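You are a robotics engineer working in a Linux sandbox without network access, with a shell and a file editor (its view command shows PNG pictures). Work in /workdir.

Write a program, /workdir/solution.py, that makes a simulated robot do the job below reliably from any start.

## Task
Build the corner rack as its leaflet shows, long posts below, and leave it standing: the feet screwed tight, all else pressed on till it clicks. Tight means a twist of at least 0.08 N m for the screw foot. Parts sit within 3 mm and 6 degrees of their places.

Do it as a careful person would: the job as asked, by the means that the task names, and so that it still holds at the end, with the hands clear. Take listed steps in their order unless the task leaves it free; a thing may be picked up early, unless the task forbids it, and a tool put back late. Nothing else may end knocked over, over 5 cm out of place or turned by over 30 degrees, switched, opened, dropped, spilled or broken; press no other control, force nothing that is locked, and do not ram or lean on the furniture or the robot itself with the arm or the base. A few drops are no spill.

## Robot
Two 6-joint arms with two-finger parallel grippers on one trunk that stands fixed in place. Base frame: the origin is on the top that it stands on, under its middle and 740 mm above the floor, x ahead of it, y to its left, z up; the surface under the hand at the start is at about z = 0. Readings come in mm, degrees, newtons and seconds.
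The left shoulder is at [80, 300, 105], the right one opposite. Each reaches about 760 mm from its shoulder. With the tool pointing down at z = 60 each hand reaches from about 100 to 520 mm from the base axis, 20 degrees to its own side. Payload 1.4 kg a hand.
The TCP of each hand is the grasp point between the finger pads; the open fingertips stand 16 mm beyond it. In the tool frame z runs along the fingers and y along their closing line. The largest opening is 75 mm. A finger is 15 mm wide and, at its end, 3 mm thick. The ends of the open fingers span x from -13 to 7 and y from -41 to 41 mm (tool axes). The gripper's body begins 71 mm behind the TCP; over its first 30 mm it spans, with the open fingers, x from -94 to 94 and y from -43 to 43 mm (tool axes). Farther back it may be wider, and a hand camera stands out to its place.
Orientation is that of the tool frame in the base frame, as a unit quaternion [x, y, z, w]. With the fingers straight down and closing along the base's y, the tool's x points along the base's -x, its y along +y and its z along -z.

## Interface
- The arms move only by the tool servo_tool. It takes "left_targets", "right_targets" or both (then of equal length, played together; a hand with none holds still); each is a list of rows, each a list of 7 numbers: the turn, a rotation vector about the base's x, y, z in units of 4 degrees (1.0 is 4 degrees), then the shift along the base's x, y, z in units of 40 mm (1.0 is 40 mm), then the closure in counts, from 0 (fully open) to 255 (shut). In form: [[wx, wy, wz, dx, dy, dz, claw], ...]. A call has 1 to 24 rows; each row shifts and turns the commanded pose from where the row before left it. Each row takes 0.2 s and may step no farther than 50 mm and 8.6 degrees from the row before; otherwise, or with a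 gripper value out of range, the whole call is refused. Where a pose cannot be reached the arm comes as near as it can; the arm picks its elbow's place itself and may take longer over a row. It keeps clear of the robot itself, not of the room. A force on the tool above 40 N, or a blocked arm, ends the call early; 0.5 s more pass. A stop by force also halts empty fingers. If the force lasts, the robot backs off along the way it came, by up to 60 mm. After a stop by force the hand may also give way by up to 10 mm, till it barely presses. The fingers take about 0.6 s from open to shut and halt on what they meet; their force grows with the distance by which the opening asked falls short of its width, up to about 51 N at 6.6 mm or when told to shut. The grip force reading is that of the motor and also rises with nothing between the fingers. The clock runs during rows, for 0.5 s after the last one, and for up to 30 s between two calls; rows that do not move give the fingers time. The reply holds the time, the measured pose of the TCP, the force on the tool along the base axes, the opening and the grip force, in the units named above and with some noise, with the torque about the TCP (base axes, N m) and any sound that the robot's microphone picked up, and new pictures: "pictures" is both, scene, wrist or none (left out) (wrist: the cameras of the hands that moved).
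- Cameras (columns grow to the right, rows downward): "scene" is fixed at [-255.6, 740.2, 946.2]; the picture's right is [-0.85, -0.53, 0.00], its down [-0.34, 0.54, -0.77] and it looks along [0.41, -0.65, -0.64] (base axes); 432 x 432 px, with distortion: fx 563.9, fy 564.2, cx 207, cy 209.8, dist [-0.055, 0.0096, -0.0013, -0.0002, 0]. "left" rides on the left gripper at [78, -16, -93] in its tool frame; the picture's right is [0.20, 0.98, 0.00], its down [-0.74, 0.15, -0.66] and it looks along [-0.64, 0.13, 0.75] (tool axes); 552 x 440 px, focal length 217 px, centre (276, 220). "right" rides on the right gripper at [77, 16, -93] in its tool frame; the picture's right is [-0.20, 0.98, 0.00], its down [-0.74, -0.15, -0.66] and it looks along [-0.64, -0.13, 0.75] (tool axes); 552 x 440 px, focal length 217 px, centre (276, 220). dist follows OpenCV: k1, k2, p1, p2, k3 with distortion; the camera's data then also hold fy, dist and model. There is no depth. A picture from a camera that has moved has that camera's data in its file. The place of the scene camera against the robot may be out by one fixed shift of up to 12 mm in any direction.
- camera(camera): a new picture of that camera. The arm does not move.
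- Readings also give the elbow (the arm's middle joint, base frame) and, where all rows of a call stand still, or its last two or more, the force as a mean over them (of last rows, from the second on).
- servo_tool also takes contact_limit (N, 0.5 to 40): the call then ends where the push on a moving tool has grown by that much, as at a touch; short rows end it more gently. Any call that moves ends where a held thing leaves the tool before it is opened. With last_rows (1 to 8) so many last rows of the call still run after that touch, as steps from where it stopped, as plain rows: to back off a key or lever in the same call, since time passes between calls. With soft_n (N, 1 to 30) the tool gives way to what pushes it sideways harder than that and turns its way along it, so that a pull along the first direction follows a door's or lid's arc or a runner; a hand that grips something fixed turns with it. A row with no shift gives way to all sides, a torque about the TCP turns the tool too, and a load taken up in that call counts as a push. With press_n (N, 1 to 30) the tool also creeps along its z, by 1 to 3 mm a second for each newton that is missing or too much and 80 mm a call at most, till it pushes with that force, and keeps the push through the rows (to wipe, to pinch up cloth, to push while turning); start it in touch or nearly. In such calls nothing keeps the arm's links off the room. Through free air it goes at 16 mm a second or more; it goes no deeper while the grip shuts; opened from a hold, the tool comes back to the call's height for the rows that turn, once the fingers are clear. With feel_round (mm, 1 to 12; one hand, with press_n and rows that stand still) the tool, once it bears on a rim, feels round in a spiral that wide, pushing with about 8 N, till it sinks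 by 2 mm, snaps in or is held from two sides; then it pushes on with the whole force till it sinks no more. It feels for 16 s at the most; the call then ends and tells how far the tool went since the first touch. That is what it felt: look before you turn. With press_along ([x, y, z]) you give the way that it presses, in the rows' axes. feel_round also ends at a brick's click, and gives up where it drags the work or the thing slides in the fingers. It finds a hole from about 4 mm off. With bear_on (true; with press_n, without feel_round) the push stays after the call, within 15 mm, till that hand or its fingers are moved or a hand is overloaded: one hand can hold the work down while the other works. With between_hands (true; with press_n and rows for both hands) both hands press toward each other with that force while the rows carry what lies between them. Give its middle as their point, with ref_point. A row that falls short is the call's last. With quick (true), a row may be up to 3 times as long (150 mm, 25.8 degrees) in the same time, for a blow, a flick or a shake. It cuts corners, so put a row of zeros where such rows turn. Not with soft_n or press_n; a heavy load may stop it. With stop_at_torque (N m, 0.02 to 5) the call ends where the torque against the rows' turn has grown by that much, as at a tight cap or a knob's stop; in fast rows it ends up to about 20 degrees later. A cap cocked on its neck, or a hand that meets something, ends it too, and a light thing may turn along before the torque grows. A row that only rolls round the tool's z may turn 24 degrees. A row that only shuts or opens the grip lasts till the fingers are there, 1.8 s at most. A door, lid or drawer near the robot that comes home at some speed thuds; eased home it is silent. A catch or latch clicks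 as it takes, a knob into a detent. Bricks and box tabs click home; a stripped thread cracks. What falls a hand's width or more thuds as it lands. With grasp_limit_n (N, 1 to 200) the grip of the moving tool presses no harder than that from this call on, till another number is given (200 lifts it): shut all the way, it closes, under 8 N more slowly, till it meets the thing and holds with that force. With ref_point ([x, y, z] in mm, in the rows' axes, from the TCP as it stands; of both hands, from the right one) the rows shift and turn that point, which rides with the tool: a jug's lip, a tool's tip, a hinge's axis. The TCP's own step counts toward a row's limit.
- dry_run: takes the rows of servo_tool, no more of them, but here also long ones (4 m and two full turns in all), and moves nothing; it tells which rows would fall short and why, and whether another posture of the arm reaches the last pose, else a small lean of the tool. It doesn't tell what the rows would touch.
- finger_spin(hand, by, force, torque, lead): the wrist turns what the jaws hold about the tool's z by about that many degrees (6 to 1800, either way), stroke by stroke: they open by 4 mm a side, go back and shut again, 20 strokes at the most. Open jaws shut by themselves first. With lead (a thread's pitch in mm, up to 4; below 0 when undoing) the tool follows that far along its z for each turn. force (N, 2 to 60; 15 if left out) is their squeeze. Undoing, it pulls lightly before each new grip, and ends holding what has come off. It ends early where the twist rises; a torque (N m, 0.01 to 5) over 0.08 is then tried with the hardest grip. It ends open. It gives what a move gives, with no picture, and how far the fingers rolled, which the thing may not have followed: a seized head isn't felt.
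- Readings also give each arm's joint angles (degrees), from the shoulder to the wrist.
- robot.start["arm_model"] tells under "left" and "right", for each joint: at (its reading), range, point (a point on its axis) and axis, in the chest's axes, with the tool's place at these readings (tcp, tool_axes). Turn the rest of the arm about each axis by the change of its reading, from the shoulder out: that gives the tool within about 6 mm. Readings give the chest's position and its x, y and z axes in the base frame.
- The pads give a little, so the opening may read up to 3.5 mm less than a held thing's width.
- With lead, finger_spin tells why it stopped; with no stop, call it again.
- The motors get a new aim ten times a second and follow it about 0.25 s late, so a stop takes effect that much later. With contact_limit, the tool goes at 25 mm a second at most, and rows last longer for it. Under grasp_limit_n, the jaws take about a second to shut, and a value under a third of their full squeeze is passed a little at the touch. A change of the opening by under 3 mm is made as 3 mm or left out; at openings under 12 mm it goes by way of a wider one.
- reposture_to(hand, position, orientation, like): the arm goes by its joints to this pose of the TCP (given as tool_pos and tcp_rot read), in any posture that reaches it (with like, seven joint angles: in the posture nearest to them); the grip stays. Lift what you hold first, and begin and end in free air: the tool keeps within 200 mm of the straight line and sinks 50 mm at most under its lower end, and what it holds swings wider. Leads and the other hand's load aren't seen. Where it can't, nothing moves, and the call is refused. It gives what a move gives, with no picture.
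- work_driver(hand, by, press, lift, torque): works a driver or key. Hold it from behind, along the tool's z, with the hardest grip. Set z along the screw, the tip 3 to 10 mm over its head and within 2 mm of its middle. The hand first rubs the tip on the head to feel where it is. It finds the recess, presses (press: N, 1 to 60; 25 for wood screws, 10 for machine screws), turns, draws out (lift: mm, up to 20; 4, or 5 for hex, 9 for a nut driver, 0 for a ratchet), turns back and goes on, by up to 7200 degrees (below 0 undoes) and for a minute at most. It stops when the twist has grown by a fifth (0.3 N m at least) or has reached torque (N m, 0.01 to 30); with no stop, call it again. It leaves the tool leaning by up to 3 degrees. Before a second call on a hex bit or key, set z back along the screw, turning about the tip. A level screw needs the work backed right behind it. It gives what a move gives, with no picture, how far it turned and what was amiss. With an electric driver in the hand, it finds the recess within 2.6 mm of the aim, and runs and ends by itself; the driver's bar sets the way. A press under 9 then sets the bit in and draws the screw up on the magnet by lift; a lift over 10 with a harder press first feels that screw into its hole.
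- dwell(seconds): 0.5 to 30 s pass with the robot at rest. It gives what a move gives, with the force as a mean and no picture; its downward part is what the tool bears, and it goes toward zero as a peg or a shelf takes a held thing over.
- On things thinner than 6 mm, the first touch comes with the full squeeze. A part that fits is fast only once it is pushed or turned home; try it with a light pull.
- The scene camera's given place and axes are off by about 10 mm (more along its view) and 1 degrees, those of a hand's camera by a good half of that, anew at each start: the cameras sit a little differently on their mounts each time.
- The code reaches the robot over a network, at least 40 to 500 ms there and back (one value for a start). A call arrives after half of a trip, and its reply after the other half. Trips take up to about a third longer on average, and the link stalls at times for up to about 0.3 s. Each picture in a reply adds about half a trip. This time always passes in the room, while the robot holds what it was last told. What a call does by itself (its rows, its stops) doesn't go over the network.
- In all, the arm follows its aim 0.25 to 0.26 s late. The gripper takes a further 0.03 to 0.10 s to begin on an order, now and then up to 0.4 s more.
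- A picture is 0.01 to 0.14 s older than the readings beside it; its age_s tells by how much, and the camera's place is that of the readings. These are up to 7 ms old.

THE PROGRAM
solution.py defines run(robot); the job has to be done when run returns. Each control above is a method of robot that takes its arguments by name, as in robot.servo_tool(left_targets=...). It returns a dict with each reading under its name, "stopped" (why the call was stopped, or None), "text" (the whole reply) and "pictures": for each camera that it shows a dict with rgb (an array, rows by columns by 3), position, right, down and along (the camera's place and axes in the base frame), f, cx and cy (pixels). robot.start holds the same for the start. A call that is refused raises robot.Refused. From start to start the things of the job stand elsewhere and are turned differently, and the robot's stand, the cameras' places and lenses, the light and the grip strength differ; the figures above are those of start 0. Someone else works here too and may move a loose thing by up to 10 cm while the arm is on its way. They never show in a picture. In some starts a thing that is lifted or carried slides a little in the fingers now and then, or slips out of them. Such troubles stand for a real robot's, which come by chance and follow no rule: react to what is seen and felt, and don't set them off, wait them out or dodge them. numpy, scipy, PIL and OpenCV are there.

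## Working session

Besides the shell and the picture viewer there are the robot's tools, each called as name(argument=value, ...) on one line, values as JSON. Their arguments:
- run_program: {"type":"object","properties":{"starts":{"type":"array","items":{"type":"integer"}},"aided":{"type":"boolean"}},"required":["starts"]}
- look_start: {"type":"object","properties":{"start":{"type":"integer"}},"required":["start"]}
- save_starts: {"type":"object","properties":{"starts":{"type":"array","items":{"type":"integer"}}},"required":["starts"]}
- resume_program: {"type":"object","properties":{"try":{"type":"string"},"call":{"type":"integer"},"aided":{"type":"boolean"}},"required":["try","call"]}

Start 0 reads:
time: 0.0
left_tool_pos: [396.7, 296.5, 117.0]
left_tcp_rot: [0.001, 1.0, -0.003, -0.008]
left_ft_force: [0.0, 0.6, 0.2]
left_ft_torque: [0.0, 0.02, 0.02]
left_gripper_width: 75.0
left_grip_force: 0.1
left_joint angles: [0.4, 25.2, 0.0, 75.6, 80.0, 89.7, 0.4]
left_elbow: [192.1, 299.0, 344.0]
right_tool_pos: [397.3, -296.7, 122.4]
right_tcp_rot: [0.0, 1.0, 0.003, -0.011]
right_ft_force: [-0.1, 0.4, -0.5]
right_ft_torque: [0.01, 0.04, 0.01]
right_gripper_width: 75.0
right_grip_force: 0.1
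right_joint angles: [0.4, 25.9, 0.0, 73.6, 81.9, 89.7, 0.4]
right_elbow: [194.9, -299.0, 342.9]
chest position: [0.1, 0.0, 105.0]
chest axes: [[1.0, 0.0, 0.0], [0.0, 1.0, 0.0], [0.0, 0.0, 1.0]]
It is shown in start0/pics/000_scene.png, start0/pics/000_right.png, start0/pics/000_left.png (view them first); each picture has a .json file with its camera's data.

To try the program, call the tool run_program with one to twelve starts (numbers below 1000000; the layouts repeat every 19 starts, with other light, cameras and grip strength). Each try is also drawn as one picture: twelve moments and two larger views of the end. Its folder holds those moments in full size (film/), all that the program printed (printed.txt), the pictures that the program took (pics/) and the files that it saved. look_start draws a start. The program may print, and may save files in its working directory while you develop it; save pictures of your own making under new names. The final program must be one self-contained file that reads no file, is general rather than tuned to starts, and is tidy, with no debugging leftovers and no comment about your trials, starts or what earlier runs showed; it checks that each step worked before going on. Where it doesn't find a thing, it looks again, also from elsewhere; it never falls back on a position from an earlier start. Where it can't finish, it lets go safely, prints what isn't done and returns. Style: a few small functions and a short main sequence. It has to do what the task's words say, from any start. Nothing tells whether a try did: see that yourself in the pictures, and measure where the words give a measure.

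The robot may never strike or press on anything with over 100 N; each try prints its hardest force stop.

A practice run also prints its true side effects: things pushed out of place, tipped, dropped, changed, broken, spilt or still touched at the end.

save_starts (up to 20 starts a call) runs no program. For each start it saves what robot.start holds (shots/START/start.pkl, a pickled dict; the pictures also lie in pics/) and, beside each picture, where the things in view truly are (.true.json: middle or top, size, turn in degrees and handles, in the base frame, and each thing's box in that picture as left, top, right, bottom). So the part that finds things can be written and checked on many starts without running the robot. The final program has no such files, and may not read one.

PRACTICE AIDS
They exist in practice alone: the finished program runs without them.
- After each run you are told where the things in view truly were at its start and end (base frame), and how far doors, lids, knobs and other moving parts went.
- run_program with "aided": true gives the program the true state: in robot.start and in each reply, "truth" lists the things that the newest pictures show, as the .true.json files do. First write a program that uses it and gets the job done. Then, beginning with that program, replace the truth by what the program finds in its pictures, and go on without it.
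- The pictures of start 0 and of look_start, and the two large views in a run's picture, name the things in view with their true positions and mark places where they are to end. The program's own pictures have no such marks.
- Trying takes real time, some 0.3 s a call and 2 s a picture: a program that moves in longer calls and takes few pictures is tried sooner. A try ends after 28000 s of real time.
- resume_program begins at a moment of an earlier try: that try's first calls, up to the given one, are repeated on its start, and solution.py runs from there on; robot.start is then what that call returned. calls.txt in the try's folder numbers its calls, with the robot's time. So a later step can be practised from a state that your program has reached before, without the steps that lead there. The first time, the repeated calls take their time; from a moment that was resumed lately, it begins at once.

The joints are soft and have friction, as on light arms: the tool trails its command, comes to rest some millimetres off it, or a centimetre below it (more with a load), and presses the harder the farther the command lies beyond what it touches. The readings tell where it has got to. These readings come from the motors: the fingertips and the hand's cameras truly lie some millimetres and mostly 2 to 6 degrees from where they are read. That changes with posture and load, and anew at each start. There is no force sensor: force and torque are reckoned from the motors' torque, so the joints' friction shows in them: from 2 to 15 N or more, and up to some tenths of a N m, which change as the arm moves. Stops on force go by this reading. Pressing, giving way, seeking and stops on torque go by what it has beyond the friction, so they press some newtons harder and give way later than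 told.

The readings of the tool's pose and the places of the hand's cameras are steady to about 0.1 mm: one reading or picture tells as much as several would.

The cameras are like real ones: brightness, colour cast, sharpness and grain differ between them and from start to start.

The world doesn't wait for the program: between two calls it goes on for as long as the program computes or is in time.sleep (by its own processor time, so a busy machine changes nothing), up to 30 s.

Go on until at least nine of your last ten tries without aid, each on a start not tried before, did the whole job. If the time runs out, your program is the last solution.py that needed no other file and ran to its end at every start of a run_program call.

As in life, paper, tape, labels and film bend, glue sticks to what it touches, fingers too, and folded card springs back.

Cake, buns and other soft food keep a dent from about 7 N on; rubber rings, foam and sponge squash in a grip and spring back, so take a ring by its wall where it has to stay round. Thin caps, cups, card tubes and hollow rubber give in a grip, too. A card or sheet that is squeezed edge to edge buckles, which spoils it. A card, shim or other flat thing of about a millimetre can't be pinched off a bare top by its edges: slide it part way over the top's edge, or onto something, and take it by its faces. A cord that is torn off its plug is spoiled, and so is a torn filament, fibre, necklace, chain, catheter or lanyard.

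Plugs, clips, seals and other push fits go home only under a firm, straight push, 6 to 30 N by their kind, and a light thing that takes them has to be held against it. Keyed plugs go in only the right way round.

```bash
cd /workdir; ls -laR . | head -50; for f in start0/pics/*.json; do echo $f; cat $f; echo; done; nproc; free -g; python3 -V
```

```text
.:
total 16
drwxr-xr-x  4 agent agent 4096 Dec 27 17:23 .
drwxr-xr-x 22 root  root  4096 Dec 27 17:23 ..
drwxr-xr-x  2 agent agent 4096 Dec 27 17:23 pics
drwxr-xr-x  3 agent agent 4096 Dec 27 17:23 start0

./pics:
total 8
drwxr-xr-x 2 agent agent 4096 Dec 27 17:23 .
drwxr-xr-x 4 agent agent 4096 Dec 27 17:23 ..

./start0:
total 12
drwxr-xr-x 3 agent agent 4096 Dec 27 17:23 .
drwxr-xr-x 4 agent agent 4096 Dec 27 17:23 ..
drwxr-xr-x 2 agent agent 4096 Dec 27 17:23 pics

./start0/pics:
total 996
drwxr-xr-x 2 agent agent   4096 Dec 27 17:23 .
drwxr-xr-x 3 agent agent   4096 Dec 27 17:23 ..
-rw-r--r-- 1 agent agent    196 Jan  1  1970 000_left.json
-rw-r--r-- 1 agent agent 357201 Jan  1  1970 000_left.png
-rw-r--r-- 1 agent agent    197 Jan  1  1970 000_right.json
-rw-r--r-- 1 agent agent 325877 Jan  1  1970 000_right.png
-rw-r--r-- 1 agent agent    275 Jan  1  1970 000_scene.json
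-rw-r--r-- 1 agent agent 308821 Jan  1  1970 000_scene.png
start0/pics/000_left.json
{"position": [320.5, 280.6, 211.8], "right": [-0.2021, 0.9793, -0.0012], "down": [0.7494, 0.1555, 0.6435], "along": [0.6305, 0.1292, -0.7654], "f": 217.0, "cx": 276.0, "cy": 220.0, "age_s": 0.022}
start0/pics/000_right.json
{"position": [322.2, -281.0, 218.6], "right": [0.2028, 0.9792, -0.0003], "down": [0.7545, -0.156, 0.6374], "along": [0.6241, -0.1295, -0.7706], "f": 217.0, "cx": 276.0, "cy": 220.0, "age_s": 0.019}
start0/pics/000_scene.json
{"position": [-255.6, 740.2, 946.2], "right": [-0.8475, -0.5308, 0.0], "down": [-0.3379, 0.5395, -0.7712], "along": [0.4094, -0.6536, -0.6366], "f": 563.9, "cx": 207.0, "cy": 209.8, "fy": 564.2, "dist": [-0.055, 0.0096, -0.0013, -0.0002, 0], "model": "radial", "age_s": 0.03}
2
               total        used        free      shared  buff/cache   available
Mem:               3           0           3           0           0           3
Swap:              0           0           0
Python 3.13.15
```

View /workdir/start0/pics/000_scene.png

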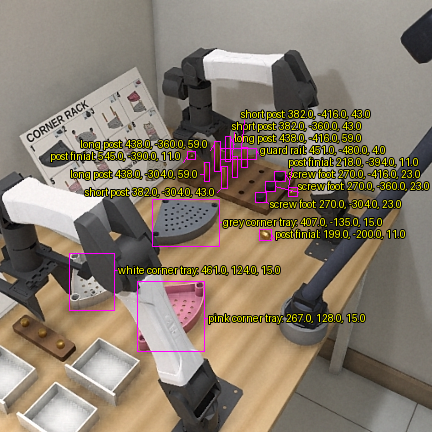

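View /workdir/start0/pics/000_left.png

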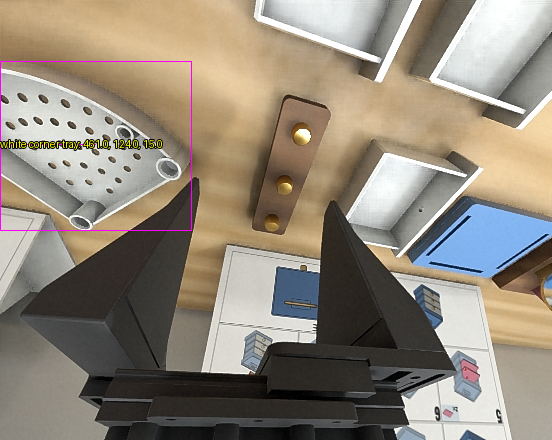

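View /workdir/start0/pics/000_right.png

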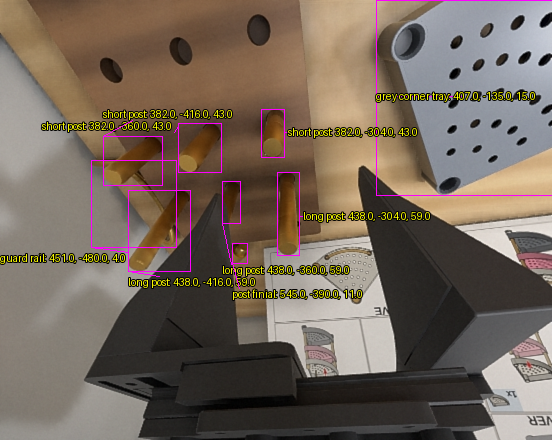

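save_starts(starts=[0,1,2,3,4,5,6,7,8,9,10,11,12,13,14,15,16,17,18])

```text
shots/0: start.pkl, pics/000_scene.true.json, pics/000_right.true.json, pics/000_left.true.json
shots/1: start.pkl, pics/000_scene.true.json, pics/000_right.true.json, pics/000_left.true.json
shots/2: start.pkl, pics/000_scene.true.json, pics/000_right.true.json, pics/000_left.true.json
shots/3: start.pkl, pics/000_scene.true.json, pics/000_right.true.json, pics/000_left.true.json
shots/4: start.pkl, pics/000_scene.true.json, pics/000_right.true.json, pics/000_left.true.json
shots/5: start.pkl, pics/000_scene.true.json, pics/000_right.true.json, pics/000_left.true.json
shots/6: start.pkl, pics/000_scene.true.json, pics/000_right.true.json, pics/000_left.true.json
shots/7: start.pkl, pics/000_scene.true.json, pics/000_right.true.json, pics/000_left.true.json
shots/8: start.pkl, pics/000_scene.true.json, pics/000_right.true.json, pics/000_left.true.json
shots/9: start.pkl, pics/000_scene.true.json, pics/000_right.true.json, pics/000_left.true.json
shots/10: start.pkl, pics/000_scene.true.json, pics/000_right.true.json, pics/000_left.true.json
shots/11: start.pkl, pics/000_scene.true.json, pics/000_right.true.json, pics/000_left.true.json
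shots/12: start.pkl, pics/000_scene.true.json, pics/000_right.true.json, pics/000_left.true.json
shots/13: start.pkl, pics/000_scene.true.json, pics/000_right.true.json, pics/000_left.true.json
shots/14: start.pkl, pics/000_scene.true.json, pics/000_right.true.json, pics/000_left.true.json
shots/15: start.pkl, pics/000_scene.true.json, pics/000_right.true.json, pics/000_left.true.json
shots/16: start.pkl, pics/000_scene.true.json, pics/000_right.true.json, pics/000_left.true.json
shots/17: start.pkl, pics/000_scene.true.json, pics/000_right.true.json, pics/000_left.true.json
shots/18: start.pkl, pics/000_scene.true.json, pics/000_right.true.json, pics/000_left.true.json
```

look_start(start=1)

```text
time: 0.0
left_tool_pos: [396.6, 296.4, 116.9]
left_tcp_rot: [0.0, 1.0, -0.002, -0.008]
left_ft_force: [0.6, 1.1, -0.2]
left_ft_torque: [-0.05, -0.02, 0.0]
left_gripper_width: 74.9
left_grip_force: 0.1
left_joint angles: [0.4, 25.2, 0.0, 75.7, 80.0, 89.8, 0.4]
left_elbow: [191.9, 299.0, 343.9]
right_tool_pos: [396.6, -296.9, 122.1]
right_tcp_rot: [0.0, 1.0, 0.002, -0.013]
right_ft_force: [-0.4, -0.7, 0.0]
right_ft_torque: [0.01, -0.05, 0.01]
right_gripper_width: 74.9
right_grip_force: 0.0
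right_joint angles: [0.4, 25.9, 0.0, 73.6, 81.9, 89.7, 0.4]
right_elbow: [195.0, -299.0, 342.9]
chest position: [0.1, 0.1, 105.0]
chest axes: [[1.0, 0.0, 0.0], [0.0, 1.0, 0.0], [0.0, 0.0, 1.0]]
pictures: runs/002_start1/pics/000_scene.png, runs/002_start1/pics/000_right.png, runs/002_start1/pics/000_left.png
```

```bash
cd /workdir; ls -R shots/0 runs; cat shots/0/pics/000_scene.true.json; echo; cat shots/0/pics/000_right.true.json; echo; python3 -c "
import pickle
d=pickle.load(open('shots/0/start.pkl','rb'))
for k,v in d.items():
    if k=='pictures':
        for c,p in v.items(): print(c,{a:(b if a!='rgb' else b.shape) for a,b in p.items()})
    else: print(k,v)
"; pip list 2>/dev/null
```

```text
runs:
002_start1

runs/002_start1:
pics

runs/002_start1/pics:
000_left.json
000_left.png
000_right.json
000_right.png
000_scene.json
000_scene.png

shots/0:
pics
start.pkl

shots/0/pics:
000_left.json
000_left.png
000_left.true.json
000_right.json
000_right.png
000_right.true.json
000_scene.json
000_scene.png
000_scene.true.json
{"time_s": 0.0, "things": [{"name": "grey corner tray", "centre": [407.0, -135.0, 15.0], "size": [203.0, 148.0, 30.0], "yaw": 70.0, "tilt": 180, "foot_top_z": [0.0, 30.0], "box": [152, 199, 219, 246]}, {"name": "screw foot", "centre": [270.0, -304.0, 23.0], "size": [28.0, 28.0, 28.0], "yaw": -90.0, "tilt": 180, "foot_top_z": [9.0, 37.0], "box": [255, 192, 266, 202]}, {"name": "screw foot", "centre": [270.0, -360.0, 23.0], "size": [28.0, 28.0, 28.0], "yaw": -90.0, "tilt": 180, "foot_top_z": [9.0, 37.0], "box": [265, 181, 275, 191]}, {"name": "screw foot", "centre": [270.0, -416.0, 23.0], "size": [28.0, 28.0, 28.0], "yaw": -90.0, "tilt": 180, "foot_top_z": [9.0, 37.0], "box": [274, 171, 285, 181]}, {"name": "long post", "centre": [438.0, -304.0, 59.0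], "size": [14.0, 14.0, 108.0], "yaw": -90.0, "tilt": 0, "foot_top_z": [5.0, 113.0], "box": [204, 162, 209, 181]}, {"name": "long post", "centre": [438.0, -360.0, 59.0], "size": [14.0, 14.0, 108.0], "yaw": -90.0, "tilt": 0, "foot_top_z": [5.0, 113.0], "box": [214, 141, 220, 171]}, {"name": "long post", "centre": [438.0, -416.0, 59.0], "size": [14.0, 14.0, 108.0], "yaw": -90.0, "tilt": 0, "foot_top_z": [5.0, 113.0], "box": [225, 136, 230, 161]}, {"name": "pink corner tray", "centre": [267.0, 128.0, 15.0], "size": [203.0, 148.0, 30.0], "yaw": -95.0, "tilt": 0, "foot_top_z": [0.0, 30.0], "box": [137, 281, 204, 351]}, {"name": "short post", "centre": [382.0, -304.0, 43.0], "size": [14.0, 14.0, 76.0], "yaw": -90.0, "tilt": 0, "foot_top_z": [5.0, 81.0], "box": [221, 166, 227, 188]}, {"name": "short post", "centre": [382.0, -360.0, 43.0], "size": [14.0, 14.0, 76.0], "yaw": -90.0, "tilt": 0, "foot_top_z": [5.0, 81.0], "box": [232, 156, 237, 177]}, {"name": "short post", "centre": [382.0, -416.0, 43.0], "size": [14.0, 14.0, 76.0], "yaw": -90.0, "tilt": 0, "foot_top_z": [5.0, 81.0], "box": [241, 147, 247, 167]}, {"name": "white corner tray", "centre": [461.0, 124.0, 15.0], "size": [203.0, 148.0, 30.0], "yaw": -92.0, "tilt": 0, "foot_top_z": [0.0, 30.0], "box": [69, 253, 114, 310]}, {"name": "post finial", "centre": [545.0, -390.0, 11.0], "size": [21.0, 21.0, 30.0], "yaw": 137.0, "tilt": 90, "foot_top_z": [0.0, 21.0], "box": [187, 151, 195, 159]}, {"name": "post finial", "centre": [199.0, -200.0, 11.0], "size": [21.0, 21.0, 30.0], "yaw": -10.0, "tilt": 90, "foot_top_z": [0.0, 21.0], "box": [259, 229, 271, 240]}, {"name": "post finial", "centre": [218.0, -394.0, 11.0], "size": [21.0, 21.0, 30.0], "yaw": -96.0, "tilt": 90, "foot_top_z": [0.0, 21.0], "box": [288, 187, 297, 196]}, {"name":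 "guard rail", "centre": [451.0, -480.0, 4.0], "size": [127.0, 24.0, 50.0], "yaw": 177.0, "tilt": 71, "foot_top_z": [-17.0, 25.0], "box": [220, 148, 256, 159]}]}
{"time_s": 0.0, "things": [{"name": "grey corner tray", "centre": [407.0, -135.0, 15.0], "size": [203.0, 148.0, 30.0], "yaw": 70.0, "tilt": 180, "foot_top_z": [0.0, 30.0], "box": [376, 0, 552, 195]}, {"name": "screw foot", "centre": [270.0, -304.0, 23.0], "size": [28.0, 28.0, 28.0], "yaw": -90.0, "tilt": 180, "foot_top_z": [9.0, 37.0]}, {"name": "screw foot", "centre": [270.0, -360.0, 23.0], "size": [28.0, 28.0, 28.0], "yaw": -90.0, "tilt": 180, "foot_top_z": [9.0, 37.0]}, {"name": "screw foot", "centre": [270.0, -416.0, 23.0], "size": [28.0, 28.0, 28.0], "yaw": -90.0, "tilt": 180, "foot_top_z": [9.0, 37.0]}, {"name": "long post", "centre": [438.0, -304.0, 59.0], "size": [14.0, 14.0, 108.0], "yaw": -90.0, "tilt": 0, "foot_top_z": [5.0, 113.0], "box": [277, 172, 299, 255]}, {"name": "long post", "centre": [438.0, -360.0, 59.0], "size": [14.0, 14.0, 108.0], "yaw": -90.0, "tilt": 0, "foot_top_z": [5.0, 113.0], "box": [222, 181, 240, 223]}, {"name": "long post", "centre": [438.0, -416.0, 59.0], "size": [14.0, 14.0, 108.0], "yaw": -90.0, "tilt": 0, "foot_top_z": [5.0, 113.0], "box": [128, 190, 190, 271]}, {"name": "pink corner tray", "centre": [267.0, 128.0, 15.0], "size": [203.0, 148.0, 30.0], "yaw": -95.0, "tilt": 0, "foot_top_z": [0.0, 30.0]}, {"name": "short post", "centre": [382.0, -304.0, 43.0], "size": [14.0, 14.0, 76.0], "yaw": -90.0, "tilt": 0, "foot_top_z": [5.0, 81.0], "box": [261, 109, 284, 157]}, {"name": "short post", "centre": [382.0, -360.0, 43.0], "size": [14.0, 14.0, 76.0], "yaw": -90.0, "tilt": 0, "foot_top_z": [5.0, 81.0], "box": [178, 123, 221, 172]}, {"name": "short post", "centre": [382.0, -416.0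, 43.0], "size": [14.0, 14.0, 76.0], "yaw": -90.0, "tilt": 0, "foot_top_z": [5.0, 81.0], "box": [103, 136, 162, 185]}, {"name": "white corner tray", "centre": [461.0, 124.0, 15.0], "size": [203.0, 148.0, 30.0], "yaw": -92.0, "tilt": 0, "foot_top_z": [0.0, 30.0]}, {"name": "post finial", "centre": [545.0, -390.0, 11.0], "size": [21.0, 21.0, 30.0], "yaw": 137.0, "tilt": 90, "foot_top_z": [0.0, 21.0], "box": [232, 243, 247, 263]}, {"name": "post finial", "centre": [199.0, -200.0, 11.0], "size": [21.0, 21.0, 30.0], "yaw": -10.0, "tilt": 90, "foot_top_z": [0.0, 21.0]}, {"name": "post finial", "centre": [218.0, -394.0, 11.0], "size": [21.0, 21.0, 30.0], "yaw": -96.0, "tilt": 90, "foot_top_z": [0.0, 21.0]}, {"name": "guard rail", "centre": [451.0, -480.0, 4.0], "size": [127.0, 24.0, 50.0], "yaw": 177.0, "tilt": 71, "foot_top_z": [-17.0, 25.0], "box": [91, 160, 176, 247]}]}
stopped None
text time: 0.0
left_tool_pos: [396.7, 296.5, 117.0]
left_tcp_rot: [0.001, 1.0, -0.003, -0.008]
left_ft_force: [0.0, 0.6, 0.2]
left_ft_torque: [0.0, 0.02, 0.02]
left_gripper_width: 75.0
left_grip_force: 0.1
left_joint angles: [0.4, 25.2, 0.0, 75.6, 80.0, 89.7, 0.4]
left_elbow: [192.1, 299.0, 344.0]
right_tool_pos: [397.3, -296.7, 122.4]
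right_tcp_rot: [0.0, 1.0, 0.003, -0.011]
right_ft_force: [-0.1, 0.4, -0.5]
right_ft_torque: [0.01, 0.04, 0.01]
right_gripper_width: 75.0
right_grip_force: 0.1
right_joint angles: [0.4, 25.9, 0.0, 73.6, 81.9, 89.7, 0.4]
right_elbow: [194.9, -299.0, 342.9]
chest position: [0.1, 0.0, 105.0]
chest axes: [[1.0, 0.0, 0.0], [0.0, 1.0, 0.0], [0.0, 0.0, 1.0]]
time 0.0
left_tool_pos [396.7, 296.5, 117.0]
left_tcp_rot [0.001, 1.0, -0.003, -0.008]
left_ft_force [0.0, 0.6, 0.2]
left_ft_torque [0.0, 0.02, 0.02]
left_gripper_width 75.0
left_grip_force 0.1
left_joint angles [0.4, 25.2, 0.0, 75.6, 80.0, 89.7, 0.4]
left_elbow [192.1, 299.0, 344.0]
right_tool_pos [397.3, -296.7, 122.4]
right_tcp_rot [0.0, 1.0, 0.003, -0.011]
right_ft_force [-0.1, 0.4, -0.5]
right_ft_torque [0.01, 0.04, 0.01]
right_gripper_width 75.0
right_grip_force 0.1
right_joint angles [0.4, 25.9, 0.0, 73.6, 81.9, 89.7, 0.4]
right_elbow [194.9, -299.0, 342.9]
chest position [0.1, 0.0, 105.0]
chest axes [[1.0, 0.0, 0.0], [0.0, 1.0, 0.0], [0.0, 0.0, 1.0]]
scene {'position': array([-255.6,  740.2,  946.2]), 'right': array([-0.8475, -0.5308,  0.    ]), 'down': array([-0.3379,  0.5395, -0.7712]), 'along': array([ 0.4094, -0.6536, -0.6366]), 'f': 563.9, 'cx': 207.0, 'cy': 209.8, 'fy': 564.2, 'dist': array([-0.055 ,  0.0096, -0.0013, -0.0002,  0.    ]), 'model': 'radial', 'age_s': 0.03, 'rgb': (432, 432, 3)}
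right {'position': array([ 322.2, -281. ,  218.6]), 'right': array([ 2.028e-01,  9.792e-01, -3.000e-04]), 'down': array([ 0.7545, -0.156 ,  0.6374]), 'along': array([ 0.6241, -0.1295, -0.7706]), 'f': 217.0, 'cx': 276.0, 'cy': 220.0, 'age_s': 0.019, 'rgb': (440, 552, 3)}
left {'position': array([320.5, 280.6, 211.8]), 'right': array([-0.2021,  0.9793, -0.0012]), 'down': array([0.7494, 0.1555, 0.6435]), 'along': array([ 0.6305,  0.1292, -0.7654]), 'f': 217.0, 'cx': 276.0, 'cy': 220.0, 'age_s': 0.022, 'rgb': (440, 552, 3)}
arm_model {'left': {'at': [0.43, 25.21, 0.0, 75.65, 80.01, 89.7, 0.36], 'range': [[-148.0, 173.0], [-88.0, 118.0], [0.0, 0.0], [2.0, 175.0], [-88.0, 88.0], [2.0, 178.0], [-118.0, 118.0]], 'point': [[60.0, 300.0, -40.9], [80.0, 299.8, 0.0], [80.0, 299.8, 0.0], [192.4, 299.0, 238.9], [444.4, 297.1, 251.6], [482.7, 296.8, 177.1], [442.7, 297.0, 142.4]], 'axis': [[0.0, 0.0, -1.0], [0.0075, 1.0, 0.0], [0.0, 0.0, 0.0], [0.0075, 1.0, 0.0], [0.0075, 1.0, 0.0], [0.9999, -0.0075, -0.0152], [0.0152, 0.0051, 0.9999]], 'slides': [False, False, False, False, False, False, False], 'tcp': [396.7, 296.3, 12.0], 'tool_axes': [[-0.9999, 0.0013, 0.0152], [0.0012, 1.0, -0.0052], [-0.0152, -0.0051, -0.9999]]}, 'right': {'at': [0.39, 25.89, 0.0, 73.58, 81.87, 89.73, 0.42], 'range': [[-148.0, 173.0], [-88.0, 118.0], [0.0, 0.0], [2.0, 175.0], [-88.0, 88.0], [2.0, 178.0], [-118.0, 118.0]], 'point': [[60.0, -300.0, -40.9], [80.0, -299.8, 0.0], [80.0, -299.8, 0.0], [195.3, -299.0, 237.5], [446.8, -297.3, 256.4], [484.6, -297.1, 181.5], [444.3, -297.2, 147.1]], 'axis': [[0.0, 0.0, 1.0], [-0.0069, 1.0, 0.0], [0.0, 0.0, 0.0], [-0.0069, 1.0, 0.0], [-0.0069, 1.0, 0.0], [-0.9997, -0.0069, 0.0234], [-0.0234, 0.0045, -0.9997]], 'slides': [False, False, False, False, False, False, False], 'tcp':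 [397.2, -296.6, 17.2], 'tool_axes': [[-0.9997, 0.0005, 0.0234], [0.0006, 1.0, 0.0045], [-0.0234, 0.0045, -0.9997]]}}
```

View /workdir/runs/002_start1/pics/000_scene.png

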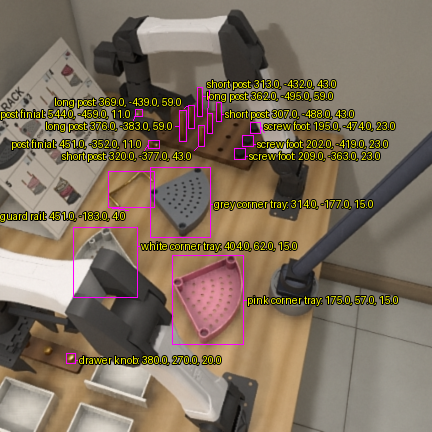

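```bash
cd /workdir; mkdir -p v; cat > tab.py <<'E'
import json,glob,pickle,numpy as np
for s in range(19):
    T={}
    print('---',s)
    d=pickle.load(open(f'shots/{s}/start.pkl','rb'))
    p=d['pictures']['scene']
    print('cam',p['position'],p['along'],p['f'],p['rgb'].shape, d['pictures']['left']['f'],d['pictures']['right']['f'],d['pictures']['left']['rgb'].shape, d['chest position'], d['left_tool_pos'])
    seen=set()
    for c in ['scene','right','left']:
        for t in json.load(open(f'shots/{s}/pics/000_{c}.true.json'))['things']:
            k=(t['name'],tuple(t['centre']))
            if k in seen: continue
            seen.add(k)
            T.setdefault(t['name'],[]).append((tuple(int(x) for x in t['centre']),int(t['yaw']),t['tilt']))
    for k in sorted(T): print('  ',k,T[k])
E
python3 tab.py
python3 -c "
from PIL import Image
import pickle
for s in range(19):
    d=pickle.load(open(f'shots/{s}/start.pkl','rb'))
    Image.fromarray(d['pictures']['scene']['rgb']).resize((1296,1296),Image.LANCZOS).save(f'v/s{s}.png')
W=Image.new('RGB',(432*4,432*3))
for s in range(12):
    d=pickle.load(open(f'shots/{s}/start.pkl','rb'))
    W.paste(Image.fromarray(d['pictures']['scene']['rgb']),(432*(s%4),432*(s//4)))
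W.save('v/all.png')
"
```

```text
--- 0
cam [-255.6  740.2  946.2] [ 0.4094 -0.6536 -0.6366] 563.9 (432, 432, 3) 217.0 217.0 (440, 552, 3) [0.1, 0.0, 105.0] [396.7, 296.5, 117.0]
   grey corner tray [((407, -135, 15), 70, 180)]
   guard rail [((451, -480, 4), 177, 71)]
   long post [((438, -304, 59), -90, 0), ((438, -360, 59), -90, 0), ((438, -416, 59), -90, 0)]
   pink corner tray [((267, 128, 15), -95, 0)]
   post finial [((545, -390, 11), 137, 90), ((199, -200, 11), -10, 90), ((218, -394, 11), -96, 90)]
   screw foot [((270, -304, 23), -90, 180), ((270, -360, 23), -90, 180), ((270, -416, 23), -90, 180)]
   short post [((382, -304, 43), -90, 0), ((382, -360, 43), -90, 0), ((382, -416, 43), -90, 0)]
   white corner tray [((461, 124, 15), -92, 0)]
--- 1
cam [ 33.6 509.7 860.1] [ 0.1939 -0.6131 -0.7658] 463.6 (432, 432, 3) 217.0 217.0 (440, 552, 3) [0.1, 0.1, 105.0] [396.6, 296.4, 116.9]
   drawer knob [((380, 270, 20), -90, 0)]
   grey corner tray [((314, -177, 15), 96, 180)]
   guard rail [((451, -183, 4), 65, 72)]
   long post [((376, -383, 59), -97, 0), ((369, -439, 59), -97, 0), ((362, -495, 59), -97, 0)]
   pink corner tray [((175, 57, 15), -92, 0)]
   post finial [((451, -352, 11), 156, 90), ((544, -459, 11), -67, 90)]
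   screw foot [((209, -363, 23), -97, 180), ((202, -419, 23), -97, 180), ((195, -474, 23), -97, 180)]
   short post [((320, -377, 43), -97, 0), ((313, -432, 43), -97, 0), ((307, -488, 43), -97, 0)]
   white corner tray [((404, 62, 15), 96, 0)]
--- 2
cam [  79.6  177.5 1040.8] [ 0.1437 -0.2559 -0.956 ] 437.6 (432, 432, 3) 217.0 217.0 (440, 552, 3) [0.0, 0.0, 104.9] [396.5, 296.8, 116.5]
   grey corner tray [((365, -65, 15), 86, 180)]
   guard rail [((515, -363, 15), -144, 43)]
   long post [((438, -254, 59), -90, 0), ((438, -310, 59), -90, 0), ((438, -366, 59), -90, 0)]
   pink corner tray [((209, 153, 15), 168, 0)]
   post finial [((215, -210, 11), 80, 90), ((244, -46, 11), 124, 90), ((322, -437, 11), -102, 90)]
   screw foot [((270, -254, 23), -90, 180), ((270, -310, 23), -90, 180), ((270, -366, 23), -90, 180)]
   short post [((382, -254, 43), -90, 0), ((382, -310, 43), -90, 0), ((382, -366, 43), -90, 0)]
   white corner tray [((447, 186, 15), -101, 0)]
--- 3
cam [-259.9  419.3  613.5] [ 0.6216 -0.5239 -0.5823] 394.4 (432, 432, 3) 217.0 217.0 (440, 552, 3) [-0.2, -0.1, 105.0] [396.2, 296.4, 117.4]
   grey corner tray [((298, -189, 15), 91, 180)]
   guard rail [((489, -410, 30), -90, 4)]
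   long post [((438, -354, 59), -90, 0), ((438, -410, 59), -90, 0), ((438, -466, 59), -90, 0)]
   pink corner tray [((173, 56, 15), 74, 0)]
   post finial [((495, -222, 11), 76, 90), ((197, -414, 11), 58, 90), ((302, -522, 11), -54, 90)]
   screw foot [((270, -354, 23), -90, 180), ((270, -410, 23), -90, 180), ((270, -466, 23), -90, 180)]
   short post [((382, -354, 43), -90, 0), ((382, -410, 43), -90, 0), ((382, -466, 43), -90, 0)]
   white corner tray [((406, 85, 15), -99, 0)]
--- 4
cam [114.1 168.1 963.4] [ 0.1234 -0.2787 -0.9524] 398.1 (432, 432, 3) 217.0 217.0 (440, 552, 3) [-0.2, 0.1, 105.0] [396.4, 296.6, 116.8]
   grey corner tray [((351, -95, 15), 91, 180)]
   guard rail [((493, -101, 4), -105, 72)]
   long post [((438, -254, 59), -90, 0), ((438, -310, 59), -90, 0), ((438, -366, 59), -90, 0)]
   pink corner tray [((208, 146, 15), 88, 0)]
   post finial [((326, -366, 25), -50, 0), ((209, -212, 11), 162, 90), ((277, -422, 11), 161, 90)]
   screw foot [((270, -254, 23), -90, 180), ((270, -310, 23), -90, 180), ((270, -366, 23), -90, 180)]
   short post [((382, -254, 43), -90, 0), ((382, -310, 43), -90, 0), ((382, -366, 43), -90, 0)]
   white corner tray [((448, 135, 15), -89, 0)]
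--- 5
cam [  93.  -422.   987.8] [ 0.1923  0.2323 -0.9534] 394.4 (432, 432, 3) 217.0 217.0 (440, 552, 3) [-0.1, -0.3, 104.9] [396.8, 296.5, 116.6]
   grey corner tray [((389, -182, 15), 107, 180)]
   guard rail [((489, -410, 30), -90, 4)]
   long post [((438, -354, 59), -90, 0), ((438, -410, 59), -90, 0), ((438, -466, 59), -90, 0)]
   pink corner tray [((220, 80, 15), -117, 0)]
   post finial [((245, -151, 11), 58, 90), ((209, -403, 11), -89, 90), ((241, -509, 11), -5, 90)]
   screw foot [((270, -354, 23), -90, 180), ((270, -410, 23), -90, 180), ((270, -466, 23), -90, 180)]
   short post [((382, -354, 43), -90, 0), ((382, -410, 43), -90, 0), ((382, -466, 43), -90, 0)]
   white corner tray [((462, 100, 15), -87, 0)]
--- 6
cam [-348.8  646.6 1001.7] [ 0.4648 -0.5501 -0.6938] 561.9 (432, 432, 3) 217.0 217.0 (440, 552, 3) [-0.1, -0.1, 104.9] [397.5, 297.3, 118.8]
   grey corner tray [((326, -82, 15), 94, 180)]
   guard rail [((511, -377, 4), 41, 72)]
   long post [((438, -254, 59), -90, 0), ((438, -310, 59), -90, 0), ((438, -366, 59), -90, 0)]
   pink corner tray [((240, 169, 15), 28, 0)]
   post finial [((512, -94, 11), -174, 90), ((173, -232, 11), -23, 90), ((387, -420, 11), 179, 90)]
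   screw foot [((270, -254, 23), -90, 180), ((270, -310, 23), -90, 180), ((270, -366, 23), -90, 180)]
   short post [((382, -254, 43), -90, 0), ((382, -310, 43), -90, 0), ((382, -366, 43), -90, 0)]
   white corner tray [((469, 160, 15), -90, 0)]
--- 7
cam [-152.9 -364.1 1379.4] [ 0.3073  0.1308 -0.9426] 563.9 (432, 432, 3) 217.0 217.0 (440, 552, 3) [0.1, 0.2, 105.1] [397.5, 296.5, 119.1]
   grey corner tray [((341, -205, 15), 89, 180)]
   guard rail [((487, -447, 30), -96, 4)]
   long post [((442, -385, 59), -96, 0), ((436, -441, 59), -96, 0), ((430, -496, 59), -96, 0)]
   pink corner tray [((207, 41, 15), 34, 0)]
   post finial [((182, -249, 11), -162, 90), ((493, -125, 11), -136, 90), ((503, -239, 11), 156, 90)]
   screw foot [((275, -367, 23), -96, 180), ((269, -423, 23), -96, 180), ((263, -478, 23), -96, 180)]
   short post [((387, -379, 43), -96, 0), ((381, -435, 43), -96, 0), ((374, -490, 43), -96, 0)]
   white corner tray [((456, 66, 15), -85, 0)]
--- 8
cam [-1347.4  1723.8  1489.5] [ 0.5764 -0.6521 -0.4926] 563.9 (432, 432, 3) 217.0 217.0 (440, 552, 3) [0.0, -0.2, 105.0] [397.7, 297.4, 103.5]
   drawer knob [((380, 370, 20), -90, 0)]
   grey corner tray [((401, -74, 15), 81, 180)]
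   guard rail [((460, -293, 30), -85, 4)]
   long post [((404, -241, 59), -85, 0), ((409, -297, 59), -85, 0), ((413, -353, 59), -85, 0)]
   pink corner tray [((261, 174, 15), -110, 0)]
   post finial [((555, -378, 11), 162, 90), ((402, -399, 11), 37, 90)]
   screw foot [((237, -255, 23), -85, 180), ((241, -311, 23), -85, 180), ((246, -367, 23), -85, 180)]
   short post [((348, -246, 43), -85, 0), ((353, -302, 43), -85, 0), ((358, -357, 43), -85, 0)]
   white corner tray [((469, 160, 15), -90, 0)]
--- 9
cam [ 65.2 190.3 977.8] [ 0.1739 -0.2811 -0.9438] 426.8 (432, 432, 3) 217.0 217.0 (440, 552, 3) [0.0, -0.0, 105.0] [398.1, 296.6, 116.9]
   grey corner tray [((304, -87, 15), 92, 180)]
   guard rail [((489, -310, 30), -90, 4)]
   long post [((438, -254, 59), -90, 0), ((438, -310, 59), -90, 0), ((438, -366, 59), -90, 0)]
   pink corner tray [((233, 147, 15), -98, 0)]
   post finial [((174, -94, 11), -153, 90), ((230, -432, 11), -86, 90), ((466, -207, 11), -89, 90)]
   screw foot [((270, -254, 23), -90, 180), ((270, -310, 23), -90, 180), ((270, -366, 23), -90, 180)]
   short post [((382, -254, 43), -90, 0), ((382, -310, 43), -90, 0), ((382, -366, 43), -90, 0)]
   white corner tray [((461, 165, 15), -89, 0)]
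--- 10
cam [135.2 276.1 966.7] [ 0.1255 -0.378  -0.9173] 441.3 (432, 432, 3) 217.0 217.0 (440, 552, 3) [-0.0, -0.0, 105.1] [397.8, 296.5, 111.7]
   grey corner tray [((349, -62, 15), 90, 180)]
   guard rail [((466, -316, 30), -91, 4)]
   long post [((421, -261, 59), -88, 7), ((415, -315, 59), -91, 0), ((414, -371, 59), -91, 0)]
   pink corner tray [((260, 170, 15), -92, 0)]
   post finial [((226, -206, 11), -4, 90), ((491, -125, 11), 89, 90), ((362, -206, 11), 24, 90)]
   screw foot [((248, -257, 23), -91, 180), ((247, -313, 23), -91, 180), ((246, -369, 23), -91, 180)]
   short post [((360, -258, 43), -91, 0), ((359, -314, 43), -91, 0), ((358, -370, 43), -91, 0)]
   white corner tray [((465, 159, 15), -89, 0)]
--- 11
cam [-184.3  433.3  731.3] [ 0.4289 -0.5821 -0.6908] 421.6 (432, 432, 3) 217.0 217.0 (440, 552, 3) [-0.2, -0.1, 104.9] [396.9, 296.3, 117.0]
   grey corner tray [((378, -68, 15), 95, 180)]
   guard rail [((204, -137, 4), 72, 72)]
   long post [((452, -260, 59), -90, 0), ((452, -316, 59), -90, 0), ((452, -372, 59), -90, 0)]
   pink corner tray [((166, 55, 15), 87, 0)]
   post finial [((210, -336, 11), -7, 90), ((299, -204, 11), 16, 90), ((210, -289, 11), -30, 90)]
   screw foot [((284, -258, 23), -90, 180), ((284, -314, 23), -90, 180), ((284, -370, 23), -90, 180)]
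   short post [((396, -259, 43), -90, 0), ((396, -315, 43), -90, 0), ((396, -371, 43), -90, 0)]
   white corner tray [((413, 172, 15), -85, 0)]
--- 12
cam [  8.5 172.6 973.1] [ 0.2261 -0.2802 -0.9329] 428.1 (432, 432, 3) 217.0 217.0 (440, 552, 3) [0.2, -0.1, 104.9] [393.9, 296.5, 116.9]
   grey corner tray [((373, -61, 15), 90, 180)]
   guard rail [((274, -110, 4), -90, 72)]
   long post [((435, -229, 59), -85, 0), ((440, -284, 59), -85, 0), ((445, -340, 59), -85, 0)]
   pink corner tray [((177, 118, 15), -72, 0)]
   post finial [((192, -171, 11), -29, 90), ((380, -418, 11), -139, 90), ((186, -73, 11), -64, 90)]
   screw foot [((268, -243, 23), -85, 180), ((272, -299, 23), -85, 180), ((277, -354, 23), -85, 180)]
   short post [((379, -233, 43), -85, 0), ((384, -289, 43), -85, 0), ((389, -345, 43), -85, 0)]
   white corner tray [((469, 160, 15), -90, 0)]
--- 13
cam [ 112.6   18.9 1028.4] [ 0.1846 -0.1596 -0.9698] 382.2 (432, 432, 3) 217.0 217.0 (440, 552, 3) [-0.1, 0.1, 105.1] [397.0, 296.5, 118.2]
   grey corner tray [((397, -68, 15), 84, 180)]
   guard rail [((460, -302, 30), -96, 4)]
   long post [((415, -241, 59), -96, 0), ((408, -296, 59), -93, 1), ((404, -353, 59), -96, 0)]
   pink corner tray [((173, 63, 15), -96, 0)]
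   post finial [((409, -416, 11), 107, 90), ((307, -414, 11), 86, 90), ((190, -271, 11), 128, 90)]
   screw foot [((248, -224, 23), -96, 180), ((242, -280, 23), -96, 180), ((237, -336, 23), -96, 180)]
   short post [((359, -236, 43), -96, 0), ((354, -291, 43), -96, 0), ((348, -347, 43), -96, 0)]
   white corner tray [((469, 160, 15), -90, 0)]
--- 14
cam [ -25.7 -393.5 1370.7] [ 0.1855  0.1499 -0.9711] 520.1 (432, 432, 3) 217.0 217.0 (440, 552, 3) [-0.1, -0.2, 104.8] [396.4, 296.3, 128.1]
   grey corner tray [((339, -160, 15), 88, 180)]
   guard rail [((404, -420, 30), -91, 4)]
   long post [((354, -363, 59), -91, 0), ((353, -419, 59), -91, 0), ((352, -475, 59), -91, 0)]
   pink corner tray [((170, 66, 15), 175, 0)]
   post finial [((385, -302, 11), 103, 90), ((285, -539, 11), 172, 90), ((469, -184, 11), 156, 90)]
   screw foot [((186, -360, 23), -91, 180), ((185, -416, 23), -91, 180), ((184, -472, 23), -91, 180)]
   short post [((298, -362, 43), -91, 0), ((297, -418, 43), -91, 0), ((296, -474, 43), -91, 0)]
   white corner tray [((437, 81, 15), -89, 0)]
--- 15
cam [  -3.4 -387.2 1003.5] [ 0.2452  0.1743 -0.9537] 421.2 (432, 432, 3) 217.0 217.0 (440, 552, 3) [-0.1, 0.0, 104.9] [397.0, 296.8, 117.6]
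   grey corner tray [((333, -187, 15), 119, 180)]
   guard rail [((460, -420, 30), -86, 4)]
   long post [((404, -368, 59), -86, 0), ((409, -424, 59), -86, 0), ((413, -480, 59), -86, 0)]
   pink corner tray [((207, 65, 15), -177, 0)]
   post finial [((175, -112, 11), 76, 90), ((171, -356, 11), 89, 90), ((191, -536, 11), -130, 90)]
   screw foot [((237, -381, 23), -86, 180), ((241, -437, 23), -86, 180), ((246, -493, 23), -86, 180)]
   short post [((349, -373, 43), -86, 0), ((353, -428, 43), -86, 0), ((357, -484, 43), -86, 0)]
   white corner tray [((469, 60, 15), -90, 0)]
--- 16
cam [ 53.4 178.  984.6] [ 0.1794 -0.2793 -0.9433] 417.4 (432, 432, 3) 217.0 217.0 (440, 552, 3) [-0.0, 0.0, 105.1] [396.2, 296.7, 117.1]
   grey corner tray [((385, -87, 15), 89, 180)]
   guard rail [((422, -392, 16), 6, 107)]
   long post [((441, -246, 59), -90, 0), ((441, -302, 59), -90, 0), ((440, -358, 59), -90, 0)]
   pink corner tray [((216, 171, 15), -90, 0)]
   post finial [((259, -53, 11), -61, 90), ((211, -295, 11), -121, 90), ((561, -337, 11), 67, 90)]
   screw foot [((273, -244, 23), -90, 180), ((273, -300, 23), -90, 180), ((272, -356, 23), -90, 180)]
   short post [((385, -245, 43), -90, 0), ((385, -301, 43), -90, 0), ((384, -357, 43), -90, 0)]
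   white corner tray [((469, 160, 15), -90, 0)]
--- 17
cam [  17.2 -308.5 1087.3] [ 0.2255  0.0614 -0.9723] 378.8 (432, 432, 3) 217.0 217.0 (440, 552, 3) [-0.1, -0.1, 105.1] [397.7, 296.5, 116.9]
   grey corner tray [((374, -182, 15), 94, 180)]
   guard rail [((436, -402, 30), -93, 4)]
   long post [((388, -343, 59), -93, 0), ((385, -399, 59), -93, 0), ((382, -455, 59), -93, 0)]
   pink corner tray [((166, -28, 15), -81, 0)]
   post finial [((187, -211, 11), 61, 90), ((545, -493, 11), -96, 90), ((344, -537, 11), 73, 90)]
   screw foot [((220, -334, 23), -93, 180), ((217, -390, 23), -93, 180), ((214, -446, 23), -93, 180)]
   short post [((332, -340, 43), -93, 0), ((329, -396, 43), -93, 0), ((326, -452, 43), -93, 0)]
   white corner tray [((430, 121, 15), -87, 0)]
--- 18
cam [  82.7  236.1 1046.8] [ 0.1307 -0.3057 -0.9431] 433.5 (432, 432, 3) 217.0 217.0 (440, 552, 3) [0.1, -0.1, 105.1] [397.4, 296.7, 118.4]
   grey corner tray [((380, -83, 15), 90, 180)]
   guard rail [((512, -382, 4), 44, 72)]
   long post [((438, -254, 59), -90, 0), ((438, -310, 59), -90, 0), ((438, -366, 59), -90, 0)]
   pink corner tray [((172, 114, 15), -171, 0)]
   post finial [((211, -350, 11), 107, 90), ((215, -248, 11), 154, 90), ((464, -215, 10), 89, 90)]
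   screw foot [((270, -254, 23), -90, 180), ((270, -310, 23), -90, 180), ((270, -366, 23), -90, 180)]
   short post [((382, -254, 43), -90, 0), ((382, -310, 43), -90, 0), ((382, -366, 43), -90, 0)]
   white corner tray [((469, 160, 15), -90, 0)]
```

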